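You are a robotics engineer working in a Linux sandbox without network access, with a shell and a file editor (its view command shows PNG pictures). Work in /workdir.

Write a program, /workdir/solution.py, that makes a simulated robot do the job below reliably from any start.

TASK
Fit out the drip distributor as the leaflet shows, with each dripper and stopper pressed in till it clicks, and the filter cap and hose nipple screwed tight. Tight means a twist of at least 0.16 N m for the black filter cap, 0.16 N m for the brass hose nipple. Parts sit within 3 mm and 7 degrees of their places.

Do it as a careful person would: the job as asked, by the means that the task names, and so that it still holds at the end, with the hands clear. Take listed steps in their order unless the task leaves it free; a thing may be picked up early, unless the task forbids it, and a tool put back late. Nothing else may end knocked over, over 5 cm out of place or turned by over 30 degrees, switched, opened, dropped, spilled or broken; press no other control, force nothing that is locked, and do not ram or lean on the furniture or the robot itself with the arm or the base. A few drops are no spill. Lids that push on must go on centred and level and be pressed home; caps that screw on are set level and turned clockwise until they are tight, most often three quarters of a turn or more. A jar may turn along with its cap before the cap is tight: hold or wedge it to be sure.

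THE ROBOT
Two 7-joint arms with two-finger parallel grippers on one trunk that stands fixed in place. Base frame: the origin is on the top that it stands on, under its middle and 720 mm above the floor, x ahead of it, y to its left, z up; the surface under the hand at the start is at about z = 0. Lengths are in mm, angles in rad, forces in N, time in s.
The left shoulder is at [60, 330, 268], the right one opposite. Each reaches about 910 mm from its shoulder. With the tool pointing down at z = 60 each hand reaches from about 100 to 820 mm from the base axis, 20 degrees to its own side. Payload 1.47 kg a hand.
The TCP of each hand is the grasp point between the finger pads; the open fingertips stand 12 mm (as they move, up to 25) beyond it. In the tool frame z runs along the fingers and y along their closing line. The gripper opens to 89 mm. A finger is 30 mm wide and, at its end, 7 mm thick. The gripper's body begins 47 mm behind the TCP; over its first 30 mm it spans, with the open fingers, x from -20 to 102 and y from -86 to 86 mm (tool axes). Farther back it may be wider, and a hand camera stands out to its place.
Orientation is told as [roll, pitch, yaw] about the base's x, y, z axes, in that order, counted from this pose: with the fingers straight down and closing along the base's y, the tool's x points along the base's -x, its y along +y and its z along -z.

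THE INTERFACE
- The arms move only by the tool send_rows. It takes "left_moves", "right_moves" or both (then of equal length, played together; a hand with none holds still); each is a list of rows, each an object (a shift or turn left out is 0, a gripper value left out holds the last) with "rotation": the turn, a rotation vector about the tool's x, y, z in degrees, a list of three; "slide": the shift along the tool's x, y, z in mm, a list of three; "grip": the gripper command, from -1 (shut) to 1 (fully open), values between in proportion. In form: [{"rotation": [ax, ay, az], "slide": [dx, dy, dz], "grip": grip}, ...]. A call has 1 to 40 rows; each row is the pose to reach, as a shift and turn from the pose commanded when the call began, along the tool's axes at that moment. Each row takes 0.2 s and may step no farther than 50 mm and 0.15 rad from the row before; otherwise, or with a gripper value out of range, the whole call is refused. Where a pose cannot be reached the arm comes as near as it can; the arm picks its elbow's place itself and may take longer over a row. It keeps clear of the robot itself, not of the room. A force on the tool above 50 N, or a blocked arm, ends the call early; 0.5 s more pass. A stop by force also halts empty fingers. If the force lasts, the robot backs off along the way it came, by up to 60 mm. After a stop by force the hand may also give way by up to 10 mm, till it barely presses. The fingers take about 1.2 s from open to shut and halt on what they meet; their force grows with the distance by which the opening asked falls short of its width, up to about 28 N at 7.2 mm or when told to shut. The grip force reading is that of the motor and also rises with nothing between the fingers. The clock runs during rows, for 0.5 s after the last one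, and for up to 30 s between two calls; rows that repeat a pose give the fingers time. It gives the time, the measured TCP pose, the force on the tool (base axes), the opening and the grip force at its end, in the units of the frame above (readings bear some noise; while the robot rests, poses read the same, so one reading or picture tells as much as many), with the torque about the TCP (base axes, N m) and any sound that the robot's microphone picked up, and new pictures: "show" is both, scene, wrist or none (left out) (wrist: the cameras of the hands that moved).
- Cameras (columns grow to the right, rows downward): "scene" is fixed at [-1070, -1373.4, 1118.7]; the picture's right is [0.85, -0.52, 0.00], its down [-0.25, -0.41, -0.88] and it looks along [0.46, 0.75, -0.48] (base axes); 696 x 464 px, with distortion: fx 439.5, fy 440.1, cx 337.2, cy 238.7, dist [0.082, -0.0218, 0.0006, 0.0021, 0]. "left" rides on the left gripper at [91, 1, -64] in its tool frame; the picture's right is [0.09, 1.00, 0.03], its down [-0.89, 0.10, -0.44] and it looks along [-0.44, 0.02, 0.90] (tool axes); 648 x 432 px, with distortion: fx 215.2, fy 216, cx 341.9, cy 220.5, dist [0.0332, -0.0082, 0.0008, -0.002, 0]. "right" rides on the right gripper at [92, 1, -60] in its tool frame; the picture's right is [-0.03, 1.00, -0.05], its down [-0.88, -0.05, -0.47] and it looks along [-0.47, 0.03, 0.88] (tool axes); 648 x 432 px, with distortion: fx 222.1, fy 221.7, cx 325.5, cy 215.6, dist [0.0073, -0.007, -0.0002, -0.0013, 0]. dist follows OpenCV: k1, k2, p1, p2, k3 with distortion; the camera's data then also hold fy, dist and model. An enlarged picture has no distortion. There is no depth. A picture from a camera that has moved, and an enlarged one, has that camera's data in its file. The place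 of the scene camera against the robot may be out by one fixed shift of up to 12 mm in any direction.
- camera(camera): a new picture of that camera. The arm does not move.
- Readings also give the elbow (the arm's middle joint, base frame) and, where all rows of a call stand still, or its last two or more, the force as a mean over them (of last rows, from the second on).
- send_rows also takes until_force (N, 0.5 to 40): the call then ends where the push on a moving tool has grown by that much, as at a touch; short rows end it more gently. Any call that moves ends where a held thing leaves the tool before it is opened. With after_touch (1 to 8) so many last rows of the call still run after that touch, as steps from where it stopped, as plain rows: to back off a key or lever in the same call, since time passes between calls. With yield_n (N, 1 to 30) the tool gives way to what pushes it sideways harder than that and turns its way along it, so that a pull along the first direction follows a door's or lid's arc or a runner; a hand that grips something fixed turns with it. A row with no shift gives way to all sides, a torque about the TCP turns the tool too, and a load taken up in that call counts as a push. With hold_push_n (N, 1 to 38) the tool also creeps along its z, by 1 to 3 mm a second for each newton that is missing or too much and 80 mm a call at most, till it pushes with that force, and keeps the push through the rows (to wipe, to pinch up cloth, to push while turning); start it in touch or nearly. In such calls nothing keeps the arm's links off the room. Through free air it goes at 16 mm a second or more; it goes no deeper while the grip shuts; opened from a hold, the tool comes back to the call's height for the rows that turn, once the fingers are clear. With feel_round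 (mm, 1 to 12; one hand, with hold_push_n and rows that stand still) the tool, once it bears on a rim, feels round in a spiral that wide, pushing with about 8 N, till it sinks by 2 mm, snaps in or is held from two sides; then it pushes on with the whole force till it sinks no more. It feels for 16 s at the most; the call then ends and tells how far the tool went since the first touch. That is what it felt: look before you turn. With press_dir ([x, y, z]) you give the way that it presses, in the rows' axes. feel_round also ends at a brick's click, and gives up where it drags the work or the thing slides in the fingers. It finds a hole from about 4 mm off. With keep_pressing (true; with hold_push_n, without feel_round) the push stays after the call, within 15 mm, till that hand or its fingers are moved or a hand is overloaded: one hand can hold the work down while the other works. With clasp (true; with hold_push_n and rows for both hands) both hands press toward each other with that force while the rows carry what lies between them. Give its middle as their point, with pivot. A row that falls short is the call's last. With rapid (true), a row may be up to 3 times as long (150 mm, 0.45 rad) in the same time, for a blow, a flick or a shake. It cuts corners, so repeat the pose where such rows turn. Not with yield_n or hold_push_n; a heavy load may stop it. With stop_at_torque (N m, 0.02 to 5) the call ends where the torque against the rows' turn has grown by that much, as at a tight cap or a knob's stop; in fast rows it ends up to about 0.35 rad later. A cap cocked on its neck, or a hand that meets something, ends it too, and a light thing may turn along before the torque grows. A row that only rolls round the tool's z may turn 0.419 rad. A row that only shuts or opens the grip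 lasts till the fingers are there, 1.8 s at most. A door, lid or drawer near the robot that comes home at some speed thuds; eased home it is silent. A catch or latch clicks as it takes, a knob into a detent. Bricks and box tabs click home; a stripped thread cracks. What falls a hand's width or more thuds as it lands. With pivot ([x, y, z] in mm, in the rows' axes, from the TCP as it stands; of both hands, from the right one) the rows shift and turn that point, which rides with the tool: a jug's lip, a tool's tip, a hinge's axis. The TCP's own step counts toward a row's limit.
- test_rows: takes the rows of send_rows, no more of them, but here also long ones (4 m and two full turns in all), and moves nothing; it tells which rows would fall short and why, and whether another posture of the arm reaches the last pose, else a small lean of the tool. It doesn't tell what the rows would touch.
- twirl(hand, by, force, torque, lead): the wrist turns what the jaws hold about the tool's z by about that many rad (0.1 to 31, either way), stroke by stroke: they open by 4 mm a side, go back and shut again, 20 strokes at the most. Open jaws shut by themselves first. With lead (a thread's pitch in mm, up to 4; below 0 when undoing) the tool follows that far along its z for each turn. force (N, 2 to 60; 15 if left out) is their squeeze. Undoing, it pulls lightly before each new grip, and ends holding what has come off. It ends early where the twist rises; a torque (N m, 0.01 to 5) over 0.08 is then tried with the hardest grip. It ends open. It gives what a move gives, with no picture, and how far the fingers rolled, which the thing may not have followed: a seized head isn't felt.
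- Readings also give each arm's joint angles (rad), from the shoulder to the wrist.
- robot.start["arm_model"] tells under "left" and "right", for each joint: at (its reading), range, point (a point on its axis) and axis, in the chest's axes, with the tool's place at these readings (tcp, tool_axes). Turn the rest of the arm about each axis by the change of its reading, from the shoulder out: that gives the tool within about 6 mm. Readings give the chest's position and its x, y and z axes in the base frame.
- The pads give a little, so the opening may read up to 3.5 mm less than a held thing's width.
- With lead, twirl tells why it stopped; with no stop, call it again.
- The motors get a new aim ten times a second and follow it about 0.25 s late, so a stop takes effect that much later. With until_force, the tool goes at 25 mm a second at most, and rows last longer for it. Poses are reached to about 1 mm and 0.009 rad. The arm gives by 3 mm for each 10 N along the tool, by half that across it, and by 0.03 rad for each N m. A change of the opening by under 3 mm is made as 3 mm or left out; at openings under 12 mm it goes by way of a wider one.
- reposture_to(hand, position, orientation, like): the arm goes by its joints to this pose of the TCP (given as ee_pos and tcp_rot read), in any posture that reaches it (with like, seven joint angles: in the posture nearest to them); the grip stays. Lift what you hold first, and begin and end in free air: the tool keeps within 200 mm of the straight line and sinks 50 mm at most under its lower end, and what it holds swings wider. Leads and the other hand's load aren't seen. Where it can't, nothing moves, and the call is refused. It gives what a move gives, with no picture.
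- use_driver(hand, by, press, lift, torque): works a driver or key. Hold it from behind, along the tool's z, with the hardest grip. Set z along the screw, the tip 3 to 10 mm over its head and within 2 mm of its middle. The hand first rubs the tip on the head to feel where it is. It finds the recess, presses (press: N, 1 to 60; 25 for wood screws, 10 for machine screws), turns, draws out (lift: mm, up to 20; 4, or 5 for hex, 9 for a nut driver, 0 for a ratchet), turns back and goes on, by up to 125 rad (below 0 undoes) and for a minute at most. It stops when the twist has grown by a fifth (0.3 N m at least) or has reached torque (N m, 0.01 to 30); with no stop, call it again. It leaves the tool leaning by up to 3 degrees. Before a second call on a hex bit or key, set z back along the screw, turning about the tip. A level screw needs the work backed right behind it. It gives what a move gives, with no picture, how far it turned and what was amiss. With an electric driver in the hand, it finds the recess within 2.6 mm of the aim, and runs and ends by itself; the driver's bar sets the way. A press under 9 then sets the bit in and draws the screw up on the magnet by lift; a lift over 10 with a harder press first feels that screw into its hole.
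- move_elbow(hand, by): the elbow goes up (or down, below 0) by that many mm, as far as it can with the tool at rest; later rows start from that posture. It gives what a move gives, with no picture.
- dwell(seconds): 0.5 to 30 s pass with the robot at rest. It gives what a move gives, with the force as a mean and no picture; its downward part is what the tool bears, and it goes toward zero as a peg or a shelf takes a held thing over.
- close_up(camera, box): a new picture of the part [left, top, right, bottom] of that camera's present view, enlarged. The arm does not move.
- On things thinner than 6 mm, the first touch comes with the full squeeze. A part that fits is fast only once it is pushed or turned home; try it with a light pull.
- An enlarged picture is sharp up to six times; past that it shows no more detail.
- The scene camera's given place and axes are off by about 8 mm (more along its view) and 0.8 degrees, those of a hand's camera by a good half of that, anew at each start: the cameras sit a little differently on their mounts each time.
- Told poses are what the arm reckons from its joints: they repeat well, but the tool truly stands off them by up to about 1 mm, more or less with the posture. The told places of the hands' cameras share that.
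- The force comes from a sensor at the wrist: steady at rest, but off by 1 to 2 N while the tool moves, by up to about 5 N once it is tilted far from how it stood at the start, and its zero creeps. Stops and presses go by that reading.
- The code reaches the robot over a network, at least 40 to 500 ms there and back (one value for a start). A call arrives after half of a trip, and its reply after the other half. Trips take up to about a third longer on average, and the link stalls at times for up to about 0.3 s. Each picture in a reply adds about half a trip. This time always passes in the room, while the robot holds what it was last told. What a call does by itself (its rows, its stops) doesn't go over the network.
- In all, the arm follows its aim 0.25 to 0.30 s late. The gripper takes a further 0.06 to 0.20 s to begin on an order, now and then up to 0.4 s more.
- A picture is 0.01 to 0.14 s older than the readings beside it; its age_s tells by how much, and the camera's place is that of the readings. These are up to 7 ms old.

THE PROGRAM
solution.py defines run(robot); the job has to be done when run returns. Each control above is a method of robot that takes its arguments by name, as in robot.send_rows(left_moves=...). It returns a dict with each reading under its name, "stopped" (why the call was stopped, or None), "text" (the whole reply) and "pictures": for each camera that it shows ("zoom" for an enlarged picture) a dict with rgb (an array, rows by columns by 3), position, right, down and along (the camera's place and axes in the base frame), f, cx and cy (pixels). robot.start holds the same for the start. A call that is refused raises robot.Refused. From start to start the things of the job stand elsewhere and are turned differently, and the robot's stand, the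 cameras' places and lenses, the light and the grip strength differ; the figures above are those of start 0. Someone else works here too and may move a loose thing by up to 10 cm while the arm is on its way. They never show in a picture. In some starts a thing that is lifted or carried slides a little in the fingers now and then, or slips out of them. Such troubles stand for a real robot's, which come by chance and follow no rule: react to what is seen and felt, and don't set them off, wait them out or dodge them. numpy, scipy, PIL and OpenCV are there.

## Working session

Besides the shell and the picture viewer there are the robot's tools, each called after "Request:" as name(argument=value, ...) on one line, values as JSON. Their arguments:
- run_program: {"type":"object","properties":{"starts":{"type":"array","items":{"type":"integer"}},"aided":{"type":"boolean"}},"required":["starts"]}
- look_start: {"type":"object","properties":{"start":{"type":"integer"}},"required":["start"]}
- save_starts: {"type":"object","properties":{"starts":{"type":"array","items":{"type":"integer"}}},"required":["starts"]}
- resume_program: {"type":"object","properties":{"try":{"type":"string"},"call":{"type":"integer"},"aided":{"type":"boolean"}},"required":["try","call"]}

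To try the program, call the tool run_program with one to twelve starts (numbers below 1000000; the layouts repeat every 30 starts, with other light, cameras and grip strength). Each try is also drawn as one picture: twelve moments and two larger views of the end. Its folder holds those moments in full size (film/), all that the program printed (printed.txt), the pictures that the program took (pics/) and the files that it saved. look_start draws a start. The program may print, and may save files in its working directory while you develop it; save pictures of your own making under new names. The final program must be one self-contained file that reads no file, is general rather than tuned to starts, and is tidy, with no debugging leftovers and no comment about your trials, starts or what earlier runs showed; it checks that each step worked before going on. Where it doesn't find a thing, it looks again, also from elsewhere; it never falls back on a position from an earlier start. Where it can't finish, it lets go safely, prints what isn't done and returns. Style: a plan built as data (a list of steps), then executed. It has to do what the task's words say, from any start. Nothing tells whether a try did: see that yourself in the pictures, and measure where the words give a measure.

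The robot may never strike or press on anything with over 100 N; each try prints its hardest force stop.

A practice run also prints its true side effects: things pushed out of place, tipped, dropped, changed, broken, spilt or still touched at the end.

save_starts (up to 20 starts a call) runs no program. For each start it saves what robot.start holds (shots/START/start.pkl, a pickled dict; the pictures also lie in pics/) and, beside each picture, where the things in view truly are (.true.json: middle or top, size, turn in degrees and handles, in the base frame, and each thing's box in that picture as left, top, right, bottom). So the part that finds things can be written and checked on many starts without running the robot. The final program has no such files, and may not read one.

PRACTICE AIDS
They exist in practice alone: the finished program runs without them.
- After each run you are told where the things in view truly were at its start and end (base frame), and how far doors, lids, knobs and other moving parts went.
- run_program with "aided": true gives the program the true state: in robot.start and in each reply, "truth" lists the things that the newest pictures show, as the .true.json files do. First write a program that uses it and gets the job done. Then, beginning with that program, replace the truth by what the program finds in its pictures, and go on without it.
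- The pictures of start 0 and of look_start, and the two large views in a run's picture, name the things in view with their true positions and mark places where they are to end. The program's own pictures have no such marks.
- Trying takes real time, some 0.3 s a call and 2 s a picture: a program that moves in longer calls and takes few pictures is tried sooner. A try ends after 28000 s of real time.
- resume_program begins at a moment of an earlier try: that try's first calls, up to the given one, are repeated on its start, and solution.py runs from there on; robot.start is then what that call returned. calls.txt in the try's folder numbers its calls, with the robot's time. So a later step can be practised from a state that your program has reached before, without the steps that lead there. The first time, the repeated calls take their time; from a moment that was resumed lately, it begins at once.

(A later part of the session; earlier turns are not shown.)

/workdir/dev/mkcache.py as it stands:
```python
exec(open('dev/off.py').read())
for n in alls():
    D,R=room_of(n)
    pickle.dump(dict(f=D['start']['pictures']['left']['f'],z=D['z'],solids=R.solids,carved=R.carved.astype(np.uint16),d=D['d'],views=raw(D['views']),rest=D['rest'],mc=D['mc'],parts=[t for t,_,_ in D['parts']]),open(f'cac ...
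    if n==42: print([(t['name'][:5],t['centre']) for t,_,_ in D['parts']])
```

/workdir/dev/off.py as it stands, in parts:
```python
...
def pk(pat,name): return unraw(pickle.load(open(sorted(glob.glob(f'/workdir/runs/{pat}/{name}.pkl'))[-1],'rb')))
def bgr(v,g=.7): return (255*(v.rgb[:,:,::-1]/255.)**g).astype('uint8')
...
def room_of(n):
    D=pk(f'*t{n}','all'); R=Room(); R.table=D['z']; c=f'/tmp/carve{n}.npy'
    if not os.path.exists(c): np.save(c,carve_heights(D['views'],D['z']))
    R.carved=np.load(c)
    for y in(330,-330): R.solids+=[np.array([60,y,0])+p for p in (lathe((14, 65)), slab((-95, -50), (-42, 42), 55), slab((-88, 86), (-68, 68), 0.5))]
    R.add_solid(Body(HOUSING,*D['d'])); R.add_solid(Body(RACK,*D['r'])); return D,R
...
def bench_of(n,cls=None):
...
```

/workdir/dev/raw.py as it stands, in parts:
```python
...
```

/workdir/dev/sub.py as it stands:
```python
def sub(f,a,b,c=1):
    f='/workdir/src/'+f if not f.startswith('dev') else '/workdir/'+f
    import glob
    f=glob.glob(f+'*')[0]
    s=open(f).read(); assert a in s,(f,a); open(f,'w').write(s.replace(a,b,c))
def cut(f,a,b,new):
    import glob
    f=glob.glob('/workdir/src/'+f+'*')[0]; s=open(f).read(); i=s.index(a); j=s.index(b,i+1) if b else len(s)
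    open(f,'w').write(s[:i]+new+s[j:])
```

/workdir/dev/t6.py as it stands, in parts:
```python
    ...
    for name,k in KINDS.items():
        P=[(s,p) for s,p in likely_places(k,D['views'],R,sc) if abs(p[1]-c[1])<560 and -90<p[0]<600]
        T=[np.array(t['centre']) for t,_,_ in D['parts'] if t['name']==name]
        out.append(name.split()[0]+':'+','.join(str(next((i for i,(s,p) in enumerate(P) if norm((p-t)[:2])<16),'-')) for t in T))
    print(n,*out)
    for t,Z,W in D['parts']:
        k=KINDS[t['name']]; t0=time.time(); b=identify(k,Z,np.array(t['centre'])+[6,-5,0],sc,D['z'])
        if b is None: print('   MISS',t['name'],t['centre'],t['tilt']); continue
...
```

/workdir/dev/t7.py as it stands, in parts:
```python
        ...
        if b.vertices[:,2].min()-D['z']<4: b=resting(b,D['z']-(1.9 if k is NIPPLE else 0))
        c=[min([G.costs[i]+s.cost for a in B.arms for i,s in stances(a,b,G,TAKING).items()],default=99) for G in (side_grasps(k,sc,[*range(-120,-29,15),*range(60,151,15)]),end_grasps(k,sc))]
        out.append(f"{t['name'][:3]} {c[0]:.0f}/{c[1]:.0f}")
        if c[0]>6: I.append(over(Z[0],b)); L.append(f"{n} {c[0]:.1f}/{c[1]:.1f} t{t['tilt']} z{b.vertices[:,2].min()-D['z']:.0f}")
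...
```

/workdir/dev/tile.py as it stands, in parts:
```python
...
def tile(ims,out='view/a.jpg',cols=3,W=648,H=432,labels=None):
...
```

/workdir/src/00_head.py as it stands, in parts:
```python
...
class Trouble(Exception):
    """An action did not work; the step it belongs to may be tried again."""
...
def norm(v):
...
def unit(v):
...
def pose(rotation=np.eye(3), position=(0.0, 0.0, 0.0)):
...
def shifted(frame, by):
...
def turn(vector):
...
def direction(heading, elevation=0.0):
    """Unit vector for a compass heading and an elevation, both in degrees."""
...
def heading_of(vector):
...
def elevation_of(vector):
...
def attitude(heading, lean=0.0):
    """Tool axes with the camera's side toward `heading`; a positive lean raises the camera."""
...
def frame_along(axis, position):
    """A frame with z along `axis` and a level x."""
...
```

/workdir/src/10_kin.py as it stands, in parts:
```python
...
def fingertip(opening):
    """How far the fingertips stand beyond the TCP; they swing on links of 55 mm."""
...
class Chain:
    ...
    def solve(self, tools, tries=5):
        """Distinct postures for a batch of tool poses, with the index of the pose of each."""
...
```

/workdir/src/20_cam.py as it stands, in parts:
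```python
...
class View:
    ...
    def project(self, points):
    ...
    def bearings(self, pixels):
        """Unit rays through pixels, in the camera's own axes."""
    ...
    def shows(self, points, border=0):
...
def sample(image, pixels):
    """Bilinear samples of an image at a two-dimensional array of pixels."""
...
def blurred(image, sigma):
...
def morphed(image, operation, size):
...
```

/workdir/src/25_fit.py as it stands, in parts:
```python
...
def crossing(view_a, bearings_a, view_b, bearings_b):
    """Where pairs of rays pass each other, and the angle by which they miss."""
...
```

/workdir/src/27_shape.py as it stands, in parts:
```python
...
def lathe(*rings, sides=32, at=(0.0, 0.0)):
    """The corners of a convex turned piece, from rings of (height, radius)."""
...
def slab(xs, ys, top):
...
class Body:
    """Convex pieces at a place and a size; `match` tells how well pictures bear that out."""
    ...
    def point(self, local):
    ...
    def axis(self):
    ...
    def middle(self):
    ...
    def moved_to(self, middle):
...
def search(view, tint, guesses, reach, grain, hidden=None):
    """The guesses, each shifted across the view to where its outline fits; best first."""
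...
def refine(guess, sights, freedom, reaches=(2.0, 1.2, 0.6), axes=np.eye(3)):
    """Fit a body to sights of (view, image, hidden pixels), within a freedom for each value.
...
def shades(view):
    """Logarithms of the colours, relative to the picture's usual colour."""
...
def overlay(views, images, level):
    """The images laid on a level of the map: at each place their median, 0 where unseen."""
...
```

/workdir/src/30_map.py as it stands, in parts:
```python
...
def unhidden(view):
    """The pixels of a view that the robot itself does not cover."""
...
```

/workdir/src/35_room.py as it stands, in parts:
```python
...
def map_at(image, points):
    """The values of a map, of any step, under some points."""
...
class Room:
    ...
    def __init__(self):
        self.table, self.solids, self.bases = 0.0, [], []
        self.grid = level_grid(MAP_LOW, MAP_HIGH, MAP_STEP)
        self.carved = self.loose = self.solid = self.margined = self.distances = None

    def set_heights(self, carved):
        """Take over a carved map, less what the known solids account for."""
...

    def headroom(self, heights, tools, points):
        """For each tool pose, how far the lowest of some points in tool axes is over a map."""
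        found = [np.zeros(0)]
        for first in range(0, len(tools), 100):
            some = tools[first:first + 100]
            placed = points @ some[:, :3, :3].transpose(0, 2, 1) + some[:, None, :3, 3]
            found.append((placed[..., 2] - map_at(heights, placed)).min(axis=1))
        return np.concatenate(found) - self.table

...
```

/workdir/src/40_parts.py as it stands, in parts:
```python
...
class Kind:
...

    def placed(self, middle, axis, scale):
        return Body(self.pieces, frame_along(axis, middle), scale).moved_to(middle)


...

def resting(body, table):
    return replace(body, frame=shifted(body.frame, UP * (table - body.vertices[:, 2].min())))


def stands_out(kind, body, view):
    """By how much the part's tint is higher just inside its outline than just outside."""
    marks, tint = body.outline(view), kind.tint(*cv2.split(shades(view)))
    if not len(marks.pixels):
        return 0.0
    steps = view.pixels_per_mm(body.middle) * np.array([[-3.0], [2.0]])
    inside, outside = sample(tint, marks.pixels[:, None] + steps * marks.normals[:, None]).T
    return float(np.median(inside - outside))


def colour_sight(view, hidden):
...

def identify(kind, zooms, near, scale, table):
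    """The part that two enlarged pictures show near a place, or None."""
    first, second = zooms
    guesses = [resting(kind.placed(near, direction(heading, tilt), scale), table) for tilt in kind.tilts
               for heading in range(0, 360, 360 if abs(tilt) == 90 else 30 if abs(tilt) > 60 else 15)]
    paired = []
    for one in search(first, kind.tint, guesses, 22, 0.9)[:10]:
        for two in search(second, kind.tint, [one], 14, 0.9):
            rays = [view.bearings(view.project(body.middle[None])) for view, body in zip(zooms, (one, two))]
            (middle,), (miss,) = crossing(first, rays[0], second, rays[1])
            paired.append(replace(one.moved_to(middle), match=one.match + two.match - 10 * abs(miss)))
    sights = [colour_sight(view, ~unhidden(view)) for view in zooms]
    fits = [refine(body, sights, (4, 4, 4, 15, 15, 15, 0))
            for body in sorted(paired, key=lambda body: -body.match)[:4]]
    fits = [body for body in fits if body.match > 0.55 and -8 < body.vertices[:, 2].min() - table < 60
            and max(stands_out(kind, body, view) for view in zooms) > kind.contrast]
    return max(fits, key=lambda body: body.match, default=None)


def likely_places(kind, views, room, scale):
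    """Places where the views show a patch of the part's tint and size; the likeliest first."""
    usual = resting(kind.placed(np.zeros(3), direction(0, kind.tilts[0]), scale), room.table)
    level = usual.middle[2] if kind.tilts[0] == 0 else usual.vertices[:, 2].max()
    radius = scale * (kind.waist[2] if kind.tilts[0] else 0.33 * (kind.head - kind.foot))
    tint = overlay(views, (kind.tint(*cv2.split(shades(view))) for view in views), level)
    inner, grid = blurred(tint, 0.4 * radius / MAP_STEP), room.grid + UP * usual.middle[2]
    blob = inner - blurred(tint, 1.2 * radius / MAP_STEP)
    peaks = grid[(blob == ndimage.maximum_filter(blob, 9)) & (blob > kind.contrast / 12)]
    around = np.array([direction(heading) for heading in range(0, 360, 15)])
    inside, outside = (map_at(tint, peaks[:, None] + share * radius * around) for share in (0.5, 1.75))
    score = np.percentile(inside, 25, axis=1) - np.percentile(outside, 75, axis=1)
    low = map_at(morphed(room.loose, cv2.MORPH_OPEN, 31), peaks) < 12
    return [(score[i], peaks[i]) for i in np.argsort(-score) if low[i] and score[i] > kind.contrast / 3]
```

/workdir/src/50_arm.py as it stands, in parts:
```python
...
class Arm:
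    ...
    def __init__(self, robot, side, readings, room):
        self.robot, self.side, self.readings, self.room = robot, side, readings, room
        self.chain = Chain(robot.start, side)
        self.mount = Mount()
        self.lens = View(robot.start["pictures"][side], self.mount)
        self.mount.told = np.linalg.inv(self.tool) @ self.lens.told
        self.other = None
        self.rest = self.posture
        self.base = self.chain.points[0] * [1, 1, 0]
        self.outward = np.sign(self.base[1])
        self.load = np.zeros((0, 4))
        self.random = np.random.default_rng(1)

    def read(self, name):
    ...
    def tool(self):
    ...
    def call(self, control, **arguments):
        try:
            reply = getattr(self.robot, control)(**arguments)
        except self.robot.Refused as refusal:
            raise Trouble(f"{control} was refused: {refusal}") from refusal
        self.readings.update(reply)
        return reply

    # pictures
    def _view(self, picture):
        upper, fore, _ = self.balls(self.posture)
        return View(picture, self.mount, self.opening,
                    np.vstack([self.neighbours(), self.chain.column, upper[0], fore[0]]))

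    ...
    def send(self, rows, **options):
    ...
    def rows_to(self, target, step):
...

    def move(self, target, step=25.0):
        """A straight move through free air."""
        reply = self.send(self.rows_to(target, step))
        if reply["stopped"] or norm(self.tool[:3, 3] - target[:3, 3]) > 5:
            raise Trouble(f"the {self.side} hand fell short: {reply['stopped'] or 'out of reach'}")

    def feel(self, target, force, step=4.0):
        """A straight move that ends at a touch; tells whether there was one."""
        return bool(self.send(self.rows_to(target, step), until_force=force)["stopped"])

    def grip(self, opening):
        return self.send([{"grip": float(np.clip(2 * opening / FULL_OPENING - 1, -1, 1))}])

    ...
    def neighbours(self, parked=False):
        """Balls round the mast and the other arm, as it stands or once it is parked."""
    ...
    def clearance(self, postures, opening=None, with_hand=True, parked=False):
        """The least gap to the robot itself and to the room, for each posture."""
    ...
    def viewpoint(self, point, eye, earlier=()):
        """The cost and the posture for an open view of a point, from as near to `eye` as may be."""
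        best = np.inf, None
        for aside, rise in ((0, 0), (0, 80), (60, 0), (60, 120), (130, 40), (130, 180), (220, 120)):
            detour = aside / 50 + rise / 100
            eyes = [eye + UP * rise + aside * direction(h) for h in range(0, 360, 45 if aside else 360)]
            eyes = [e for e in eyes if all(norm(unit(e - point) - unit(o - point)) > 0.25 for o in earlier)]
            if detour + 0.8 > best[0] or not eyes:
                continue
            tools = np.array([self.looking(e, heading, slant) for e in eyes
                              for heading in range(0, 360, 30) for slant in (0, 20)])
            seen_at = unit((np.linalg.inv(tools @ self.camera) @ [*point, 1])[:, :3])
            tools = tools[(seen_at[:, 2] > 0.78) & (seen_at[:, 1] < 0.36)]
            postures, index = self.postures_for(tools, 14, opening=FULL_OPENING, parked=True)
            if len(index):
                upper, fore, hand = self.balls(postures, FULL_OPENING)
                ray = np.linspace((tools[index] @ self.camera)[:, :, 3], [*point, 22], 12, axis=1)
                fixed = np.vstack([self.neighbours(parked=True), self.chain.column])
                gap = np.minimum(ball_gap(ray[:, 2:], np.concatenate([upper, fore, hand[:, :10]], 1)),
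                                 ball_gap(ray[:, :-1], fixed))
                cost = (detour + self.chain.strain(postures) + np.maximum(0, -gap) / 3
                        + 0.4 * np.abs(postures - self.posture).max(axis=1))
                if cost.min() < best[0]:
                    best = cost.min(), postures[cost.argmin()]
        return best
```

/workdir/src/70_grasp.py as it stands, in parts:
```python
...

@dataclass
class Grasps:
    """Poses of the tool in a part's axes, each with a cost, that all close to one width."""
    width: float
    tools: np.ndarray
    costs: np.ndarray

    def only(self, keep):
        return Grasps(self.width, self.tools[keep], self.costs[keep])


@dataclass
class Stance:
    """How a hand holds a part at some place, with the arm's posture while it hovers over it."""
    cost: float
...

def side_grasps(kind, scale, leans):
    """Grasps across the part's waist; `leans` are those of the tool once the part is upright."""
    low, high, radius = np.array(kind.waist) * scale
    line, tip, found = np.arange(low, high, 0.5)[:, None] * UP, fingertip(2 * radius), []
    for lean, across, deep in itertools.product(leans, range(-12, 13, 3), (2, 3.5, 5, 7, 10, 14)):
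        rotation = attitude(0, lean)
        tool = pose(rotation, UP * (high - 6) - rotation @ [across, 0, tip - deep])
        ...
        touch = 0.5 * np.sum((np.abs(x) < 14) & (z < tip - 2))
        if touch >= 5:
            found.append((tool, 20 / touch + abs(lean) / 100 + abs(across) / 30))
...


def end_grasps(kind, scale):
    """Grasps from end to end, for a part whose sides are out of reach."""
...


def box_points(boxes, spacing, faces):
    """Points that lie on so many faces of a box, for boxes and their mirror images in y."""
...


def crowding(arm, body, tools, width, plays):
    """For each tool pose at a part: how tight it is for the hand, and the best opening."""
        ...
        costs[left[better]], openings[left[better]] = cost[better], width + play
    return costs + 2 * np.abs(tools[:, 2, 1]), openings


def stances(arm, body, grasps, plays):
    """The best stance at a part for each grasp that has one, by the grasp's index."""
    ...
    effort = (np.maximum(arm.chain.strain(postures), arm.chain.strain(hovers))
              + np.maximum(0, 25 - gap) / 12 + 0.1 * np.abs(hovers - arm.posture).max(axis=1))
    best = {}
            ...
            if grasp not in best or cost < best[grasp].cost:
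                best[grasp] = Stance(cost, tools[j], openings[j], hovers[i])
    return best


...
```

View /workdir/view/a.jpg

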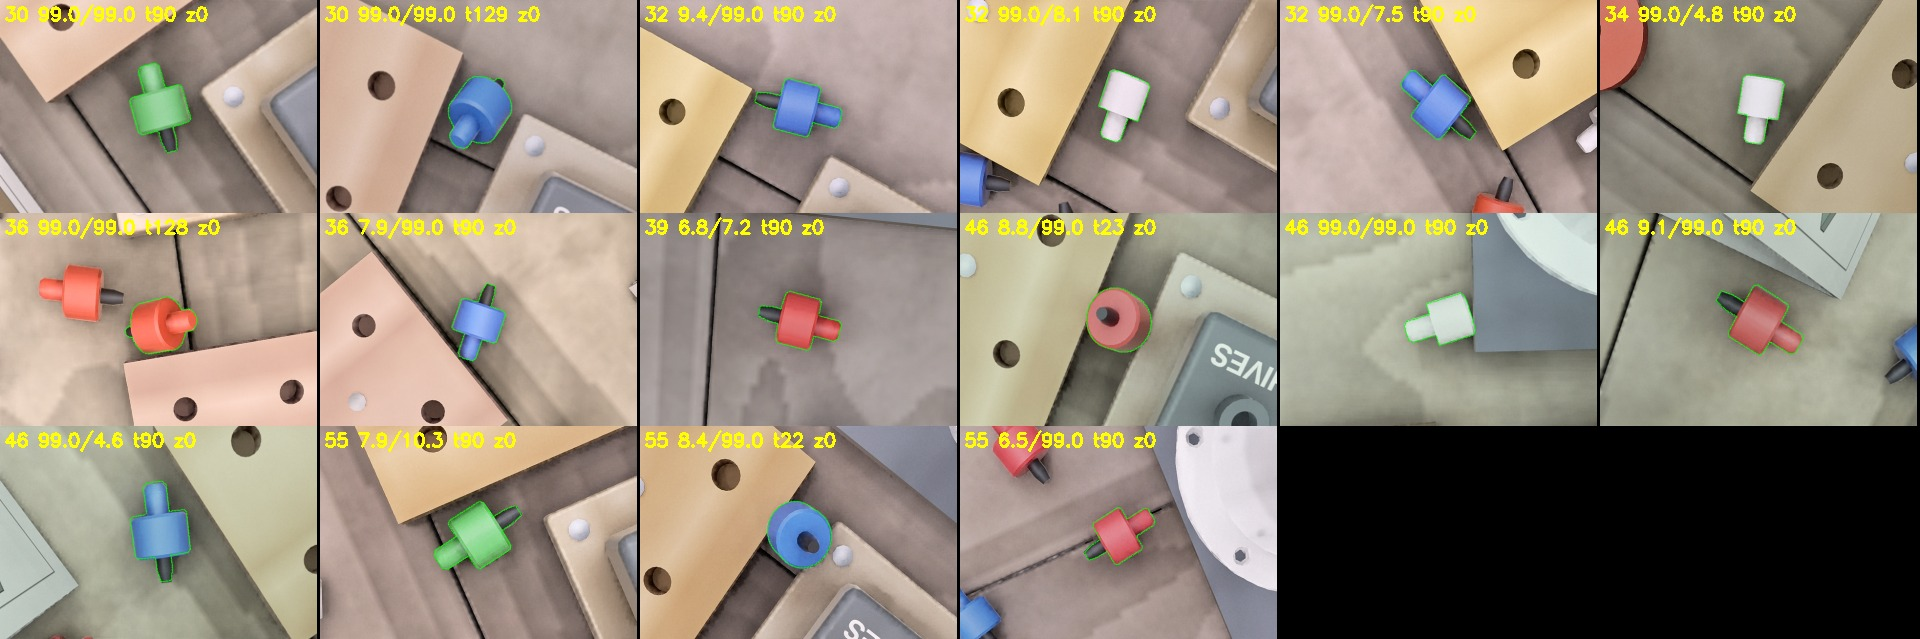

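```bash
cd /workdir && python - <<'E'
exec(open('dev/sub.py').read())
cut('70','def end_grasps','def box_points','''def skew_grasps(kind, scale, skew):
    """Grasps that close at a slant to the part's axis, for one whose sides are out of reach."""
    vertices, closing, found = np.vstack(kind.pieces) * scale, direction(90, skew), []
    ends = vertices[np.argsort(vertices @ closing)[[0, -1]]] * [0, 1, 1]
    width = (ends[1] - ends[0]) @ closing
    slippery = 3 * np.arccos(min(1.0, width / norm(ends[1] - ends[0])))
    for side, lean, across, deep in itertools.product((0, 180), range(10, 360, 20), (-8, -4, 0, 4, 8), (2, 4.5)):
        rotation = turn([np.radians(skew), 0, 0]) @ attitude(side, lean)
        x, y, z = (ends @ rotation).T
        if np.ptp(x) / 2 + abs(across) < 13:
            origin = [x.mean() - across, y.mean(), z.max() + deep - fingertip(width)]
            found.append((pose(rotation, rotation @ origin), 3 + slippery + 3 / deep + abs(across) / 15))
    return Grasps(width, *map(np.array, zip(*found)))


''')
sub('dev/t7','end_grasps(k,sc))]','*[skew_grasps(k,sc,s) for s in (18,35,55,72,88)])]')
sub('dev/t7','''        c=[min(''','''        G=side_grasps(k,sc,[*range(-120,-29,15),*range(60,151,15)]); t0=time.time()
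        if min([G.costs[i]+s.cost for a in B.arms for i,s in stances(a,b,G,TAKING).items()],default=99)<6: continue
        c=[min(''')
sub('dev/t7','''{c[0]:.0f}/{c[1]:.0f}")''','''{np.round(c).astype(int)} {time.time()-t0:.0f}s")''')
E
python dev/t7.py
```

```text
30 gre [99 13 99 12 99 99] 1s | blu [99 99  9 99 99 99] 1s
32 blu [ 9 11 11 99 99 99] 1s | whi [99 99 99 99  8 11] 1s | blu [99 99 99 99  6 99] 1s
34 whi [99 99 99  7  5 99] 1s
36 red [99 99 10 99 99 99] 1s | blu [ 8  6 10 99 99 99] 1s
39 red [ 7  9 10 99  8  8] 2s
42 
46 red [ 9 99 99 99 99 99] 1s | whi [99 99 99 99 99 99] 1s | red [ 9 12 15 99 99 99] 1s | blu [99 99 99  7  6 99] 1s
55 gre [ 8 99  9 99 12 12] 1s | blu [ 8 14 99 99 99 99] 1s | red [ 7  8 12 99 99 99] 1s
```

```bash
cd /workdir && cat > dev/v2.py <<'E'
exec(open('dev/off.py').read())
D,B=bench_of(46); sc=D['d'][1]
t,Z,W=D['parts'][5]; k=WHITE; b=resting(identify(k,Z,np.array(t['centre']),sc,D['z']),D['z']); print(t['centre'],b.axis,D['z'],map_at(B.room.solid,np.array([[140,270.],[100,300]])))
E
python dev/v2.py; python - <<'E'
exec(open('/workdir/dev/off.py').read())
I=[]
for n,i in ((46,5),(55,7),(30,2)):
    D=pk(f'*t{n}','all'); t,Z,W=D['parts'][i]
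    for w in W:
        base=np.array([60,330*np.sign(t['centre'][1]),0]); im=bgr(w).copy()
        for P,c in ((lathe((14,65),sides=90),(0,255,0)),(slab((-88,86),(-68,68),0),(0,0,255)),(slab((-88,86),(-68,68),D['z']),(255,0,0))):
            for p in w.project(P+base): cv2.circle(im,tuple(np.round(p).astype(int).tolist()),1,c,-1)
        c=np.clip(w.project(np.array(t['centre'])).astype(int),[100,100],[548,332]); I.append(im[c[1]-100:c[1]+100,c[0]-100:c[0]+100])
tile(I,cols=6,W=320,H=320)
E
```

```text
[129.0, 250.0, -1.0] [-0.28  0.96  0.  ] -9.985711164658287 [10.49 23.99]
```

View /workdir/view/a.jpg

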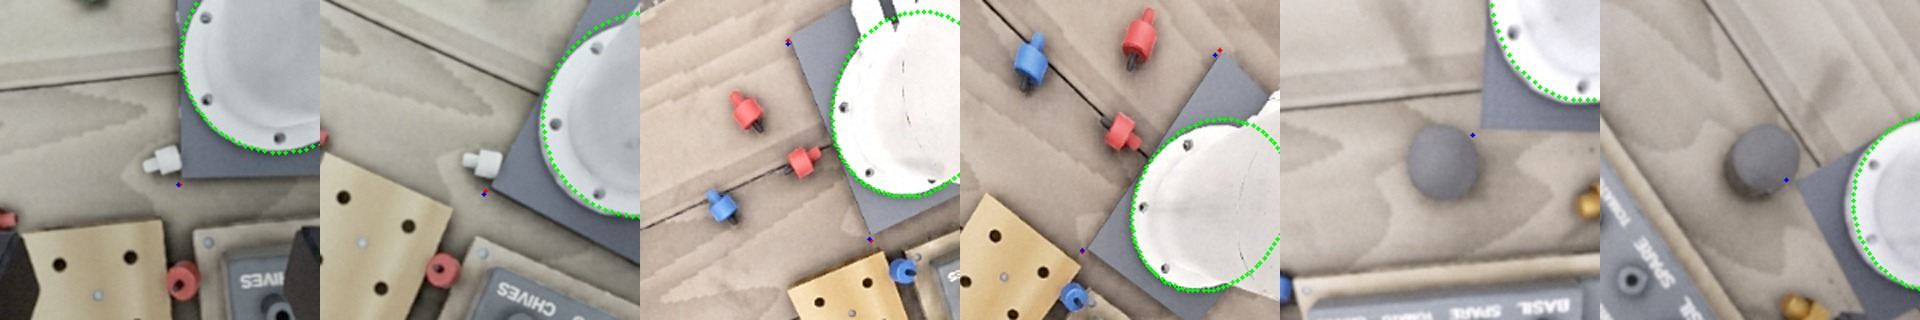

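```bash
cd /workdir && sed -i 's/slab((-88, 86), (-68, 68), 0.5)/slab((-86, 81), (-65.5, 65.5), 0)/' src/60_survey.py dev/off.py && cat >> dev/v2.py <<'E'
for l in (-120,-105,-90,-75,-60,-45,60,75,90,105,120,135,150):
    G=side_grasps(k,sc,(l,)); tools=(frame_along(b.axis,b.frame[:3,3])@ROLLS@G.tools[:,None]).reshape(-1,4,4); o=[]
    for a in B.arms:
        c,_=crowding(a,b,tools,G.width,TAKING); f=np.argsort(c)[:min(5,np.isfinite(c).sum())]
        if len(f): q,i=a.chain.solve(tools[f]); o.append((np.isfinite(c).sum().item(),len(q),a.clearance(q,opening=27,with_hand=False,parked=True).max().round().item() if len(q) else None))
    print(l,o)
E
python dev/v2.py
```

```text
[129.0, 250.0, -1.0] [-0.28  0.96  0.  ] -9.985711164658287 [ 9.99 23.99]
-120 []
-105 []
-90 [(3, 6, -4.0), (3, 3, -9.0)]
-75 [(3, 0, None), (3, 3, -49.0)]
-60 [(3, 0, None), (3, 3, -72.0)]
-45 [(2, 3, -68.0), (2, 0, None)]
60 [(3, 0, None), (3, 3, -72.0)]
75 [(3, 0, None), (3, 3, -49.0)]
90 [(3, 7, -36.0), (3, 3, -35.0)]
105 []
120 []
135 [(1, 1, 23.0), (1, 3, 16.0)]
150 []
```

```bash
cd /workdir && python - <<'E'
exec(open('dev/sub.py').read())
# --- arm
sub('50','''        self.random = np''','''        self.heard = []
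        self.random = np''')
sub('50','''        self.readings.update(reply)
''','''        self.readings.update(reply)
        self.heard.append(str(reply.get("heard", "")))
''')
sub('50','''np.vstack([self.neighbours(), self.chain.column, upper[0], fore[0]]))''','''np.vstack([self.neighbours(), self.chain.column, upper[0], fore[0], self.room.fitted]))''')
cut('50','    def move(','    def feel','''    def move(self, target, step=25.0, within=2.0):
        """A straight move through free air."""
        for _ in range(3):
            stopped = self.send(self.rows_to(target, step))["stopped"]
            off = norm(self.tool[:3, 3] - target[:3, 3])
            if stopped or off < within:
                break
        if stopped or off > 5:
            raise Trouble(f"the {self.side} hand fell short: {stopped or 'out of reach'}")

    def rise(self, by, step=10.0):
        self.move(shifted(self.tool, UP * by), step)

''')
sub('50','''    def grip(self''','''    def push_down(self, force, rows, **options):
        """Bear down with a force, allowing for the arm's giving more across the tool than along it."""
        down = -self.tool[2, :3]
        way = down if "feel_round" in options else unit(down * [2.5, 2.5, 1])
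        return self.send([{}] * rows, hold_push_n=force * float(way @ down), press_dir=way.tolist(), **options)

    def grip(self''')
sub('50','''+ 0.4 * np.abs(postures - self.posture).max(axis=1))''','''+ 0.7 * np.abs(postures - self.posture).max(axis=1))''')
# --- room
sub('35','''        self.table, self.solids, self.bases = 0.0, [], []''','''        self.table, self.solids = 0.0, []
        self.fitted = np.zeros((0, 4))  # balls round the parts that are in place
        self.missed = []                # tool poses at which a grasp has failed''')
sub('35','''    def headroom(''','''    def mark(self, body, present):
        """Note that a loose part now lies at a place, or no longer does."""
        height = body.vertices[:, 2].max() - self.table + 3 if present else 0
        self.set_heights(np.where(self.around(body, 3 if present else 13), np.float32(height), self.carved))

    def headroom(''')
# --- grasps
sub('70','range(-12, 13, 3), (2, 3.5, 5, 7, 10, 14)','range(-15, 16, 3), (0.5, 2, 3.5, 5, 7, 10, 14)')
sub('70','if touch >= 5:','if touch >= 3.5:')
sub('70','''    return costs + 2 * np.abs(tools[:, 2, 1]), openings''','''    for tool in room.missed:
        alike = np.abs(tools[:, :3, 1] @ tool[:3, 1]) * (tools[:, :3, 2] @ tool[:3, 2]) > 0.95
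        costs += 2 * alike * (norm(tools[:, :3, 3] - tool[:3, 3]) < 20)
    return costs + 2 * np.abs(tools[:, 2, 1]), openings''')
sub('70','0.1 * np.abs(hovers','0.15 * np.abs(hovers')
cut('70','@dataclass\nclass Transfer',None,'''def offers_for(arms, goal, grasps):
    """For each arm, those grasps with which it can put a part at a goal, with that cost added."""
    for arm in arms:
        leaving = stances(arm, goal, grasps, LEAVING)
        if leaving:
            costs = grasps.costs[list(leaving)] + [stance.cost for stance in leaving.values()]
            yield arm, Grasps(grasps.width, grasps.tools[list(leaving)], costs)


def best_stance(offers, body, plays=TAKING):
    """The cheapest stance at a part, from pairs of an arm and its grasps."""
    return min((replace(stance, cost=stance.cost + grasps.costs[i]) for arm, grasps in offers
                for i, stance in stances(arm, body, grasps, plays).items()),
               key=lambda stance: stance.cost, default=Stance(np.inf))


''')
cut('70','\n    def only(self, keep)','def side_grasps','''

@dataclass
class Stance:
    """How a hand holds a part at some place, with the arm's posture while it hovers over it."""
    cost: float
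    arm: Arm = None
    tool: np.ndarray = None
    width: float = 0.0
    opening: float = 0.0
    posture: np.ndarray = None


''')
sub('70','Stance(cost, tools[j], openings[j], hovers[i])','Stance(cost, arm, tools[j], grasps.width, openings[j], hovers[i])')
# --- parts
cut('40','def resting','def stands_out','''def resting(body, level):
    """The body on a level; a lone corner of a hexagon does not bear it."""
    heights = np.sort(body.vertices[:, 2])
    return replace(body, frame=shifted(body.frame, UP * (level - min(heights[2], heights[0] + 1.9))))


''')
cut('40','def identify',None,'''def identify(kind, zooms, near, scale, table):
    """The part that two enlarged pictures show near a place, or None."""
    first, second = zooms
    guesses = [kind.placed(near, direction(heading, tilt), scale) for tilt in kind.tilts
               for heading in range(0, 360, 360 if abs(tilt) == 90 else 30 if abs(tilt) > 60 else 15)]
    paired = []
    for one in search(first, kind.tint, guesses, 22, 0.9)[:10] + search(first, kind.tint, guesses[:1], 22, 0.9):
        for two in search(second, kind.tint, [one], 14, 0.9):
            rays = [view.bearings(view.project(body.middle[None])) for view, body in zip(zooms, (one, two))]
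            (middle,), (miss,) = crossing(first, rays[0], second, rays[1])
            paired.append(replace(one.moved_to(middle), match=one.match + two.match - 10 * abs(miss)))
    sights, fits = [colour_sight(view, ~unhidden(view)) for view in zooms], []
    for body in sorted(paired, key=lambda body: -body.match - (body.axis[2] > 0.99))[:5]:
        body = refine(body, sights, (4, 4, 4, 15, 15, 15, 0))
        height = body.middle[2] - resting(body, table).middle[2]
        if body.match > 0.55 and -8 < height < 60 and max(stands_out(kind, body, v) for v in zooms) > kind.contrast:
            usual = abs(elevation_of(body.axis) - kind.tilts[0]) < 8 and height < 7
            if usual:
                body = kind.placed(body.middle, direction(heading_of(body.axis), kind.tilts[0]), scale, body.match)
            if usual or height < 2:
                body = replace(refine(resting(body, table), sights[:1], (3, 3, 0, 0, 0, 3, 0)), match=body.match)
            fits.append(replace(body, match=body.match + 0.1 * usual + nozzle_evidence(body, zooms)))
    return max(fits, key=lambda body: body.match, default=None)


def nozzle_evidence(body, views):
    """A dripper's stem is coloured and its nozzle black, which tells them apart end on."""
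    if body.pieces is not DRIPPER:
        return 0.0
    votes = []
    for view in views:
        way = np.sign(body.axis @ (view.pose[:3, 3] - body.middle))
        colour = sample(shades(view), view.project(body.point([[[0, 0, 6.5 + 14.5 * way]]])))
        votes.append(way * np.sign(0.3 - np.ptp(colour)))
    return 0.1 * np.mean(votes)


def sighted(kind, view, guesses, reach, freedom, axes=np.eye(3)):
    """A part measured again in one enlarged picture, or None if it is not about where expected."""
    for guess in search(view, kind.tint, guesses, reach, 0.6)[:1]:
        body = refine(guess, [colour_sight(view, None)], freedom, (1.5, 1.0, 0.5), axes)
        if body.match > 0.45:
            return body
    return None


def likely_places(kind, views, room, scale):
    """Scores and places where the views show a patch of the part's tint and size."""
    usual = resting(kind.placed(np.zeros(3), direction(0, kind.tilts[0]), scale), room.table)
    level = usual.middle[2] if kind.tilts[0] == 0 else usual.vertices[:, 2].max()
    radius = scale * (kind.waist[2] if kind.tilts[0] else 0.33 * (kind.head - kind.foot))
    around = np.array([direction(heading) for heading in range(0, 360, 15)])
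    on_block = room.solid[::2, ::2] > 26
    on_table = (morphed(room.loose, cv2.MORPH_OPEN, 31) < 12) | (morphed(room.loose, cv2.MORPH_ERODE, 21) == 0)
    for lift, possible, weight in ((4, on_table & ~on_block, 1.0), (38, on_block, 0.5)):
        tint = overlay(views, (kind.tint(*cv2.split(shades(view))) for view in views), level + lift)
        blob = blurred(tint, 0.4 * radius / MAP_STEP) - blurred(tint, 1.2 * radius / MAP_STEP)
        peaks = room.grid[(blob == ndimage.maximum_filter(blob, 9)) & (blob > kind.contrast / 12) & possible]
        inside, outside = (map_at(tint, peaks[:, None] + share * radius * around) for share in (0.5, 1.75))
        for peak, within, without in zip(peaks, inside, outside):
            score = np.percentile(within, 25) - np.percentile(without, 75)
            if score > kind.contrast / 3 and -90 < peak[0] < 600:
                yield weight * score, peak + UP * (usual.middle[2] + lift)


''')
sub('40','''    def placed(self, middle, axis, scale):
        return Body(self.pieces, frame_along(axis, middle), scale).moved_to(middle)''','''    def placed(self, middle, axis, scale, match=0.0):
        return Body(self.pieces, frame_along(axis, middle), scale, match).moved_to(middle)''')
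sub('dev/t6',"P=[(s,p) for s,p in likely_places(k,D['views'],R,sc) if abs(p[1]-c[1])<560 and -90<p[0]<600]","P=sorted([(s,p) for s,p in likely_places(k,D['views'],R,sc) if abs(p[1]-c[1])<560],key=lambda x:-x[0])")
sub('dev/t6',"[6,-5,0]","[6,-5,4]")
E
python dev/mkcache.py >/dev/null; python dev/t6.py
```

```text
30 red:2,0,1 green:0 blue:0,1 white:10,2 brass:0 mesh:0 black:4
32 red:2,1,0 green:0 blue:1,0 white:0,1 brass:0 mesh:1 black:5
34 red:0,1,2 green:0 blue:1,0 white:1,0 brass:0 mesh:0 black:6
36 red:2,0,1 green:0 blue:1,0 white:6,0 brass:0 mesh:0 black:3
    red dripper [168.0, -423.0, 7.0] 90 [ 28.82 -15.64   2.3 ] 38 1.07
39 red:0,1,2 green:0 blue:0,1 white:3,7 brass:0 mesh:0 black:3
    red dripper [215.0, -518.0, 17.0] 0 [-0.73 -0.88  1.17] 180 1.09
42 red:1,0,2 green:0 blue:1,0 white:4,2 brass:0 mesh:1 black:7
46 red:1,0,2 green:0 blue:0,1 white:1,2 brass:0 mesh:2 black:6
    red dripper [210.0, 263.0, 8.0] 23 [ 0.5   0.3  -0.98] 135 1.03
55 red:1,0,2 green:0 blue:0,1 white:0,2 brass:0 mesh:1 black:6
mesh filt [0.92 0.37] [ 1.05  0.63  0.18  0.4  -0.02  0.    0.    1.01  0.63] [0.59 1.03 0.25 0.   0.  ]
brass hos [0.97 0.37] [ 1.03  0.54  0.44  0.44  0.01  0.   -1.9   1.    0.85] [0.52 0.84 0.43 0.   0.  ]
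black fil [0.94 0.23] [ 0.97  0.31  0.57  0.12 -0.02  0.    0.    1.    0.71] [0.88 0.79 0.39 0.   0.  ]
green dri [1.15 0.33] [ 1.17  0.42 -0.02 -0.13 -0.08  0.    0.    1.    0.9 ] [0.59 1.17 0.43 0.   0.  ]
blue drip [1.05 0.76] [ 1.16  0.88  0.39 -0.03  0.02 -0.04  0.22  1.    0.87] [0.71 0.71 0.42 0.18 0.88]
red dripp [1.03 0.51] [ 1.15  0.78  1.59 -0.81  0.19 14.61  0.29  1.    0.88] [ 5.74  3.17  0.66 44.08  1.48]
white sto [1.05 0.53] [ 1.09  0.88  0.42 -0.01 -0.1   0.    0.    1.    0.78] [0.68 0.88 0.38 0.   0.  ]
```

```bash
cd /workdir && python - <<'E'
exec(open('dev/sub.py').read())
sub('40','''        colour = sample(shades(view), view.project(body.point([[[0, 0, 6.5 + 14.5 * way]]])))
        votes.append(way * np.sign(0.3 - np.ptp(colour)))
    return 0.1 * np.mean(votes)''','''        rings = body.point([lathe((6.5 + 15.5 * way, 1)), lathe((7 + 7 * way, 7.5))])
        end, face = np.median(sample(view.rgb, view.project(rings)).max(axis=2), axis=1)
        votes.append(way * np.sign(0.7 * face - end))
    return 0.1 * np.mean(votes)''')
sub('40','''    for one in search(first, kind.tint, guesses, 22, 0.9)[:10] + search(first, kind.tint, guesses[:1], 22, 0.9):''','''    ranked = sorted(search(first, kind.tint, guesses, 22, 0.9), key=lambda body: -merit(kind, body, [first]))
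    for one in ranked[:10]:''')
sub('40','''key=lambda body: -body.match - (body.axis[2] > 0.99))[:5]''','''key=lambda body: -merit(kind, body, zooms))[:4]''')
sub('40','''            fits.append(replace(body, match=body.match + 0.1 * usual + nozzle_evidence(body, zooms)))
    return max(fits, key=lambda body: body.match, default=None)
''','''            fits.append(body)
    return max(fits, key=lambda body: merit(kind, body, zooms), default=None)


def merit(kind, body, views):
    usual = abs(elevation_of(body.axis) - kind.tilts[0]) < 8
    return body.match + 0.06 * usual + nozzle_evidence(body, views)
''')
sub('40','def likely_places(kind, views, room, scale):','def likely_places(kind, views, room, scale, fallen=False):')
sub('40','(38, on_block, 0.5)):','(38, on_block, 0.5))[:1 + fallen]:')
sub('dev/t6',"        out.append(name","        if k in(WHITE,CAP): FP.extend((f'{n} {name[:3]} {s:.2f} '+('T' if min(norm((p-t)[:2]) for t in T)<16 else ''),crop(D['views'],p)) for s,p in P[:6 if k is WHITE else 3])\n        out.append(name")
sub('dev/t6',"ST={}","""ST={};FP=[]
def crop(V,p):
    v=min([v for v in V if v.shows(p,30) and unhidden(v)[tuple(v.project(p).astype(int)[::-1])]] or V,key=lambda v:norm(v.pose[:3,3]-p)); return cv2.getRectSubPix(bgr(v,1),(60,60),tuple(v.project(p).tolist()))""")
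open('dev/t6.py','a').write("tile([f[1] for f in FP],cols=12,W=160,H=130,labels=[f[0] for f in FP])\n")
E
python dev/t6.py | head -12
```

```text
30 red:2,0,1 green:0 blue:0,1 white:10,2 brass:0 mesh:0 black:4
32 red:2,1,0 green:0 blue:1,0 white:0,1 brass:0 mesh:1 black:5
34 red:0,1,2 green:0 blue:1,0 white:1,0 brass:0 mesh:0 black:6
36 red:2,0,1 green:0 blue:1,0 white:6,0 brass:0 mesh:0 black:3
    red dripper [168.0, -423.0, 7.0] 90 [ 28.82 -15.64   2.3 ] 38 0.97
39 red:0,1,2 green:0 blue:0,1 white:3,7 brass:0 mesh:0 black:3
42 red:1,0,2 green:0 blue:1,0 white:4,2 brass:0 mesh:1 black:7
46 red:1,0,2 green:0 blue:0,1 white:1,2 brass:0 mesh:2 black:6
55 red:1,0,2 green:0 blue:0,1 white:0,2 brass:0 mesh:1 black:6
mesh filt [0.82 0.37] [ 0.95  0.63  0.18  0.4  -0.02  0.    0.    1.01  0.55] [0.59 1.03 0.25 0.   0.  ]
brass hos [0.87 0.37] [ 0.93  0.54  0.44  0.44  0.01  0.   -1.9   1.    0.73] [0.52 0.84 0.43 0.   0.  ]
black fil [0.84 0.23] [ 0.87  0.31  0.57  0.12 -0.02  0.    0.    1.    0.63] [0.88 0.79 0.39 0.   0.  ]
```

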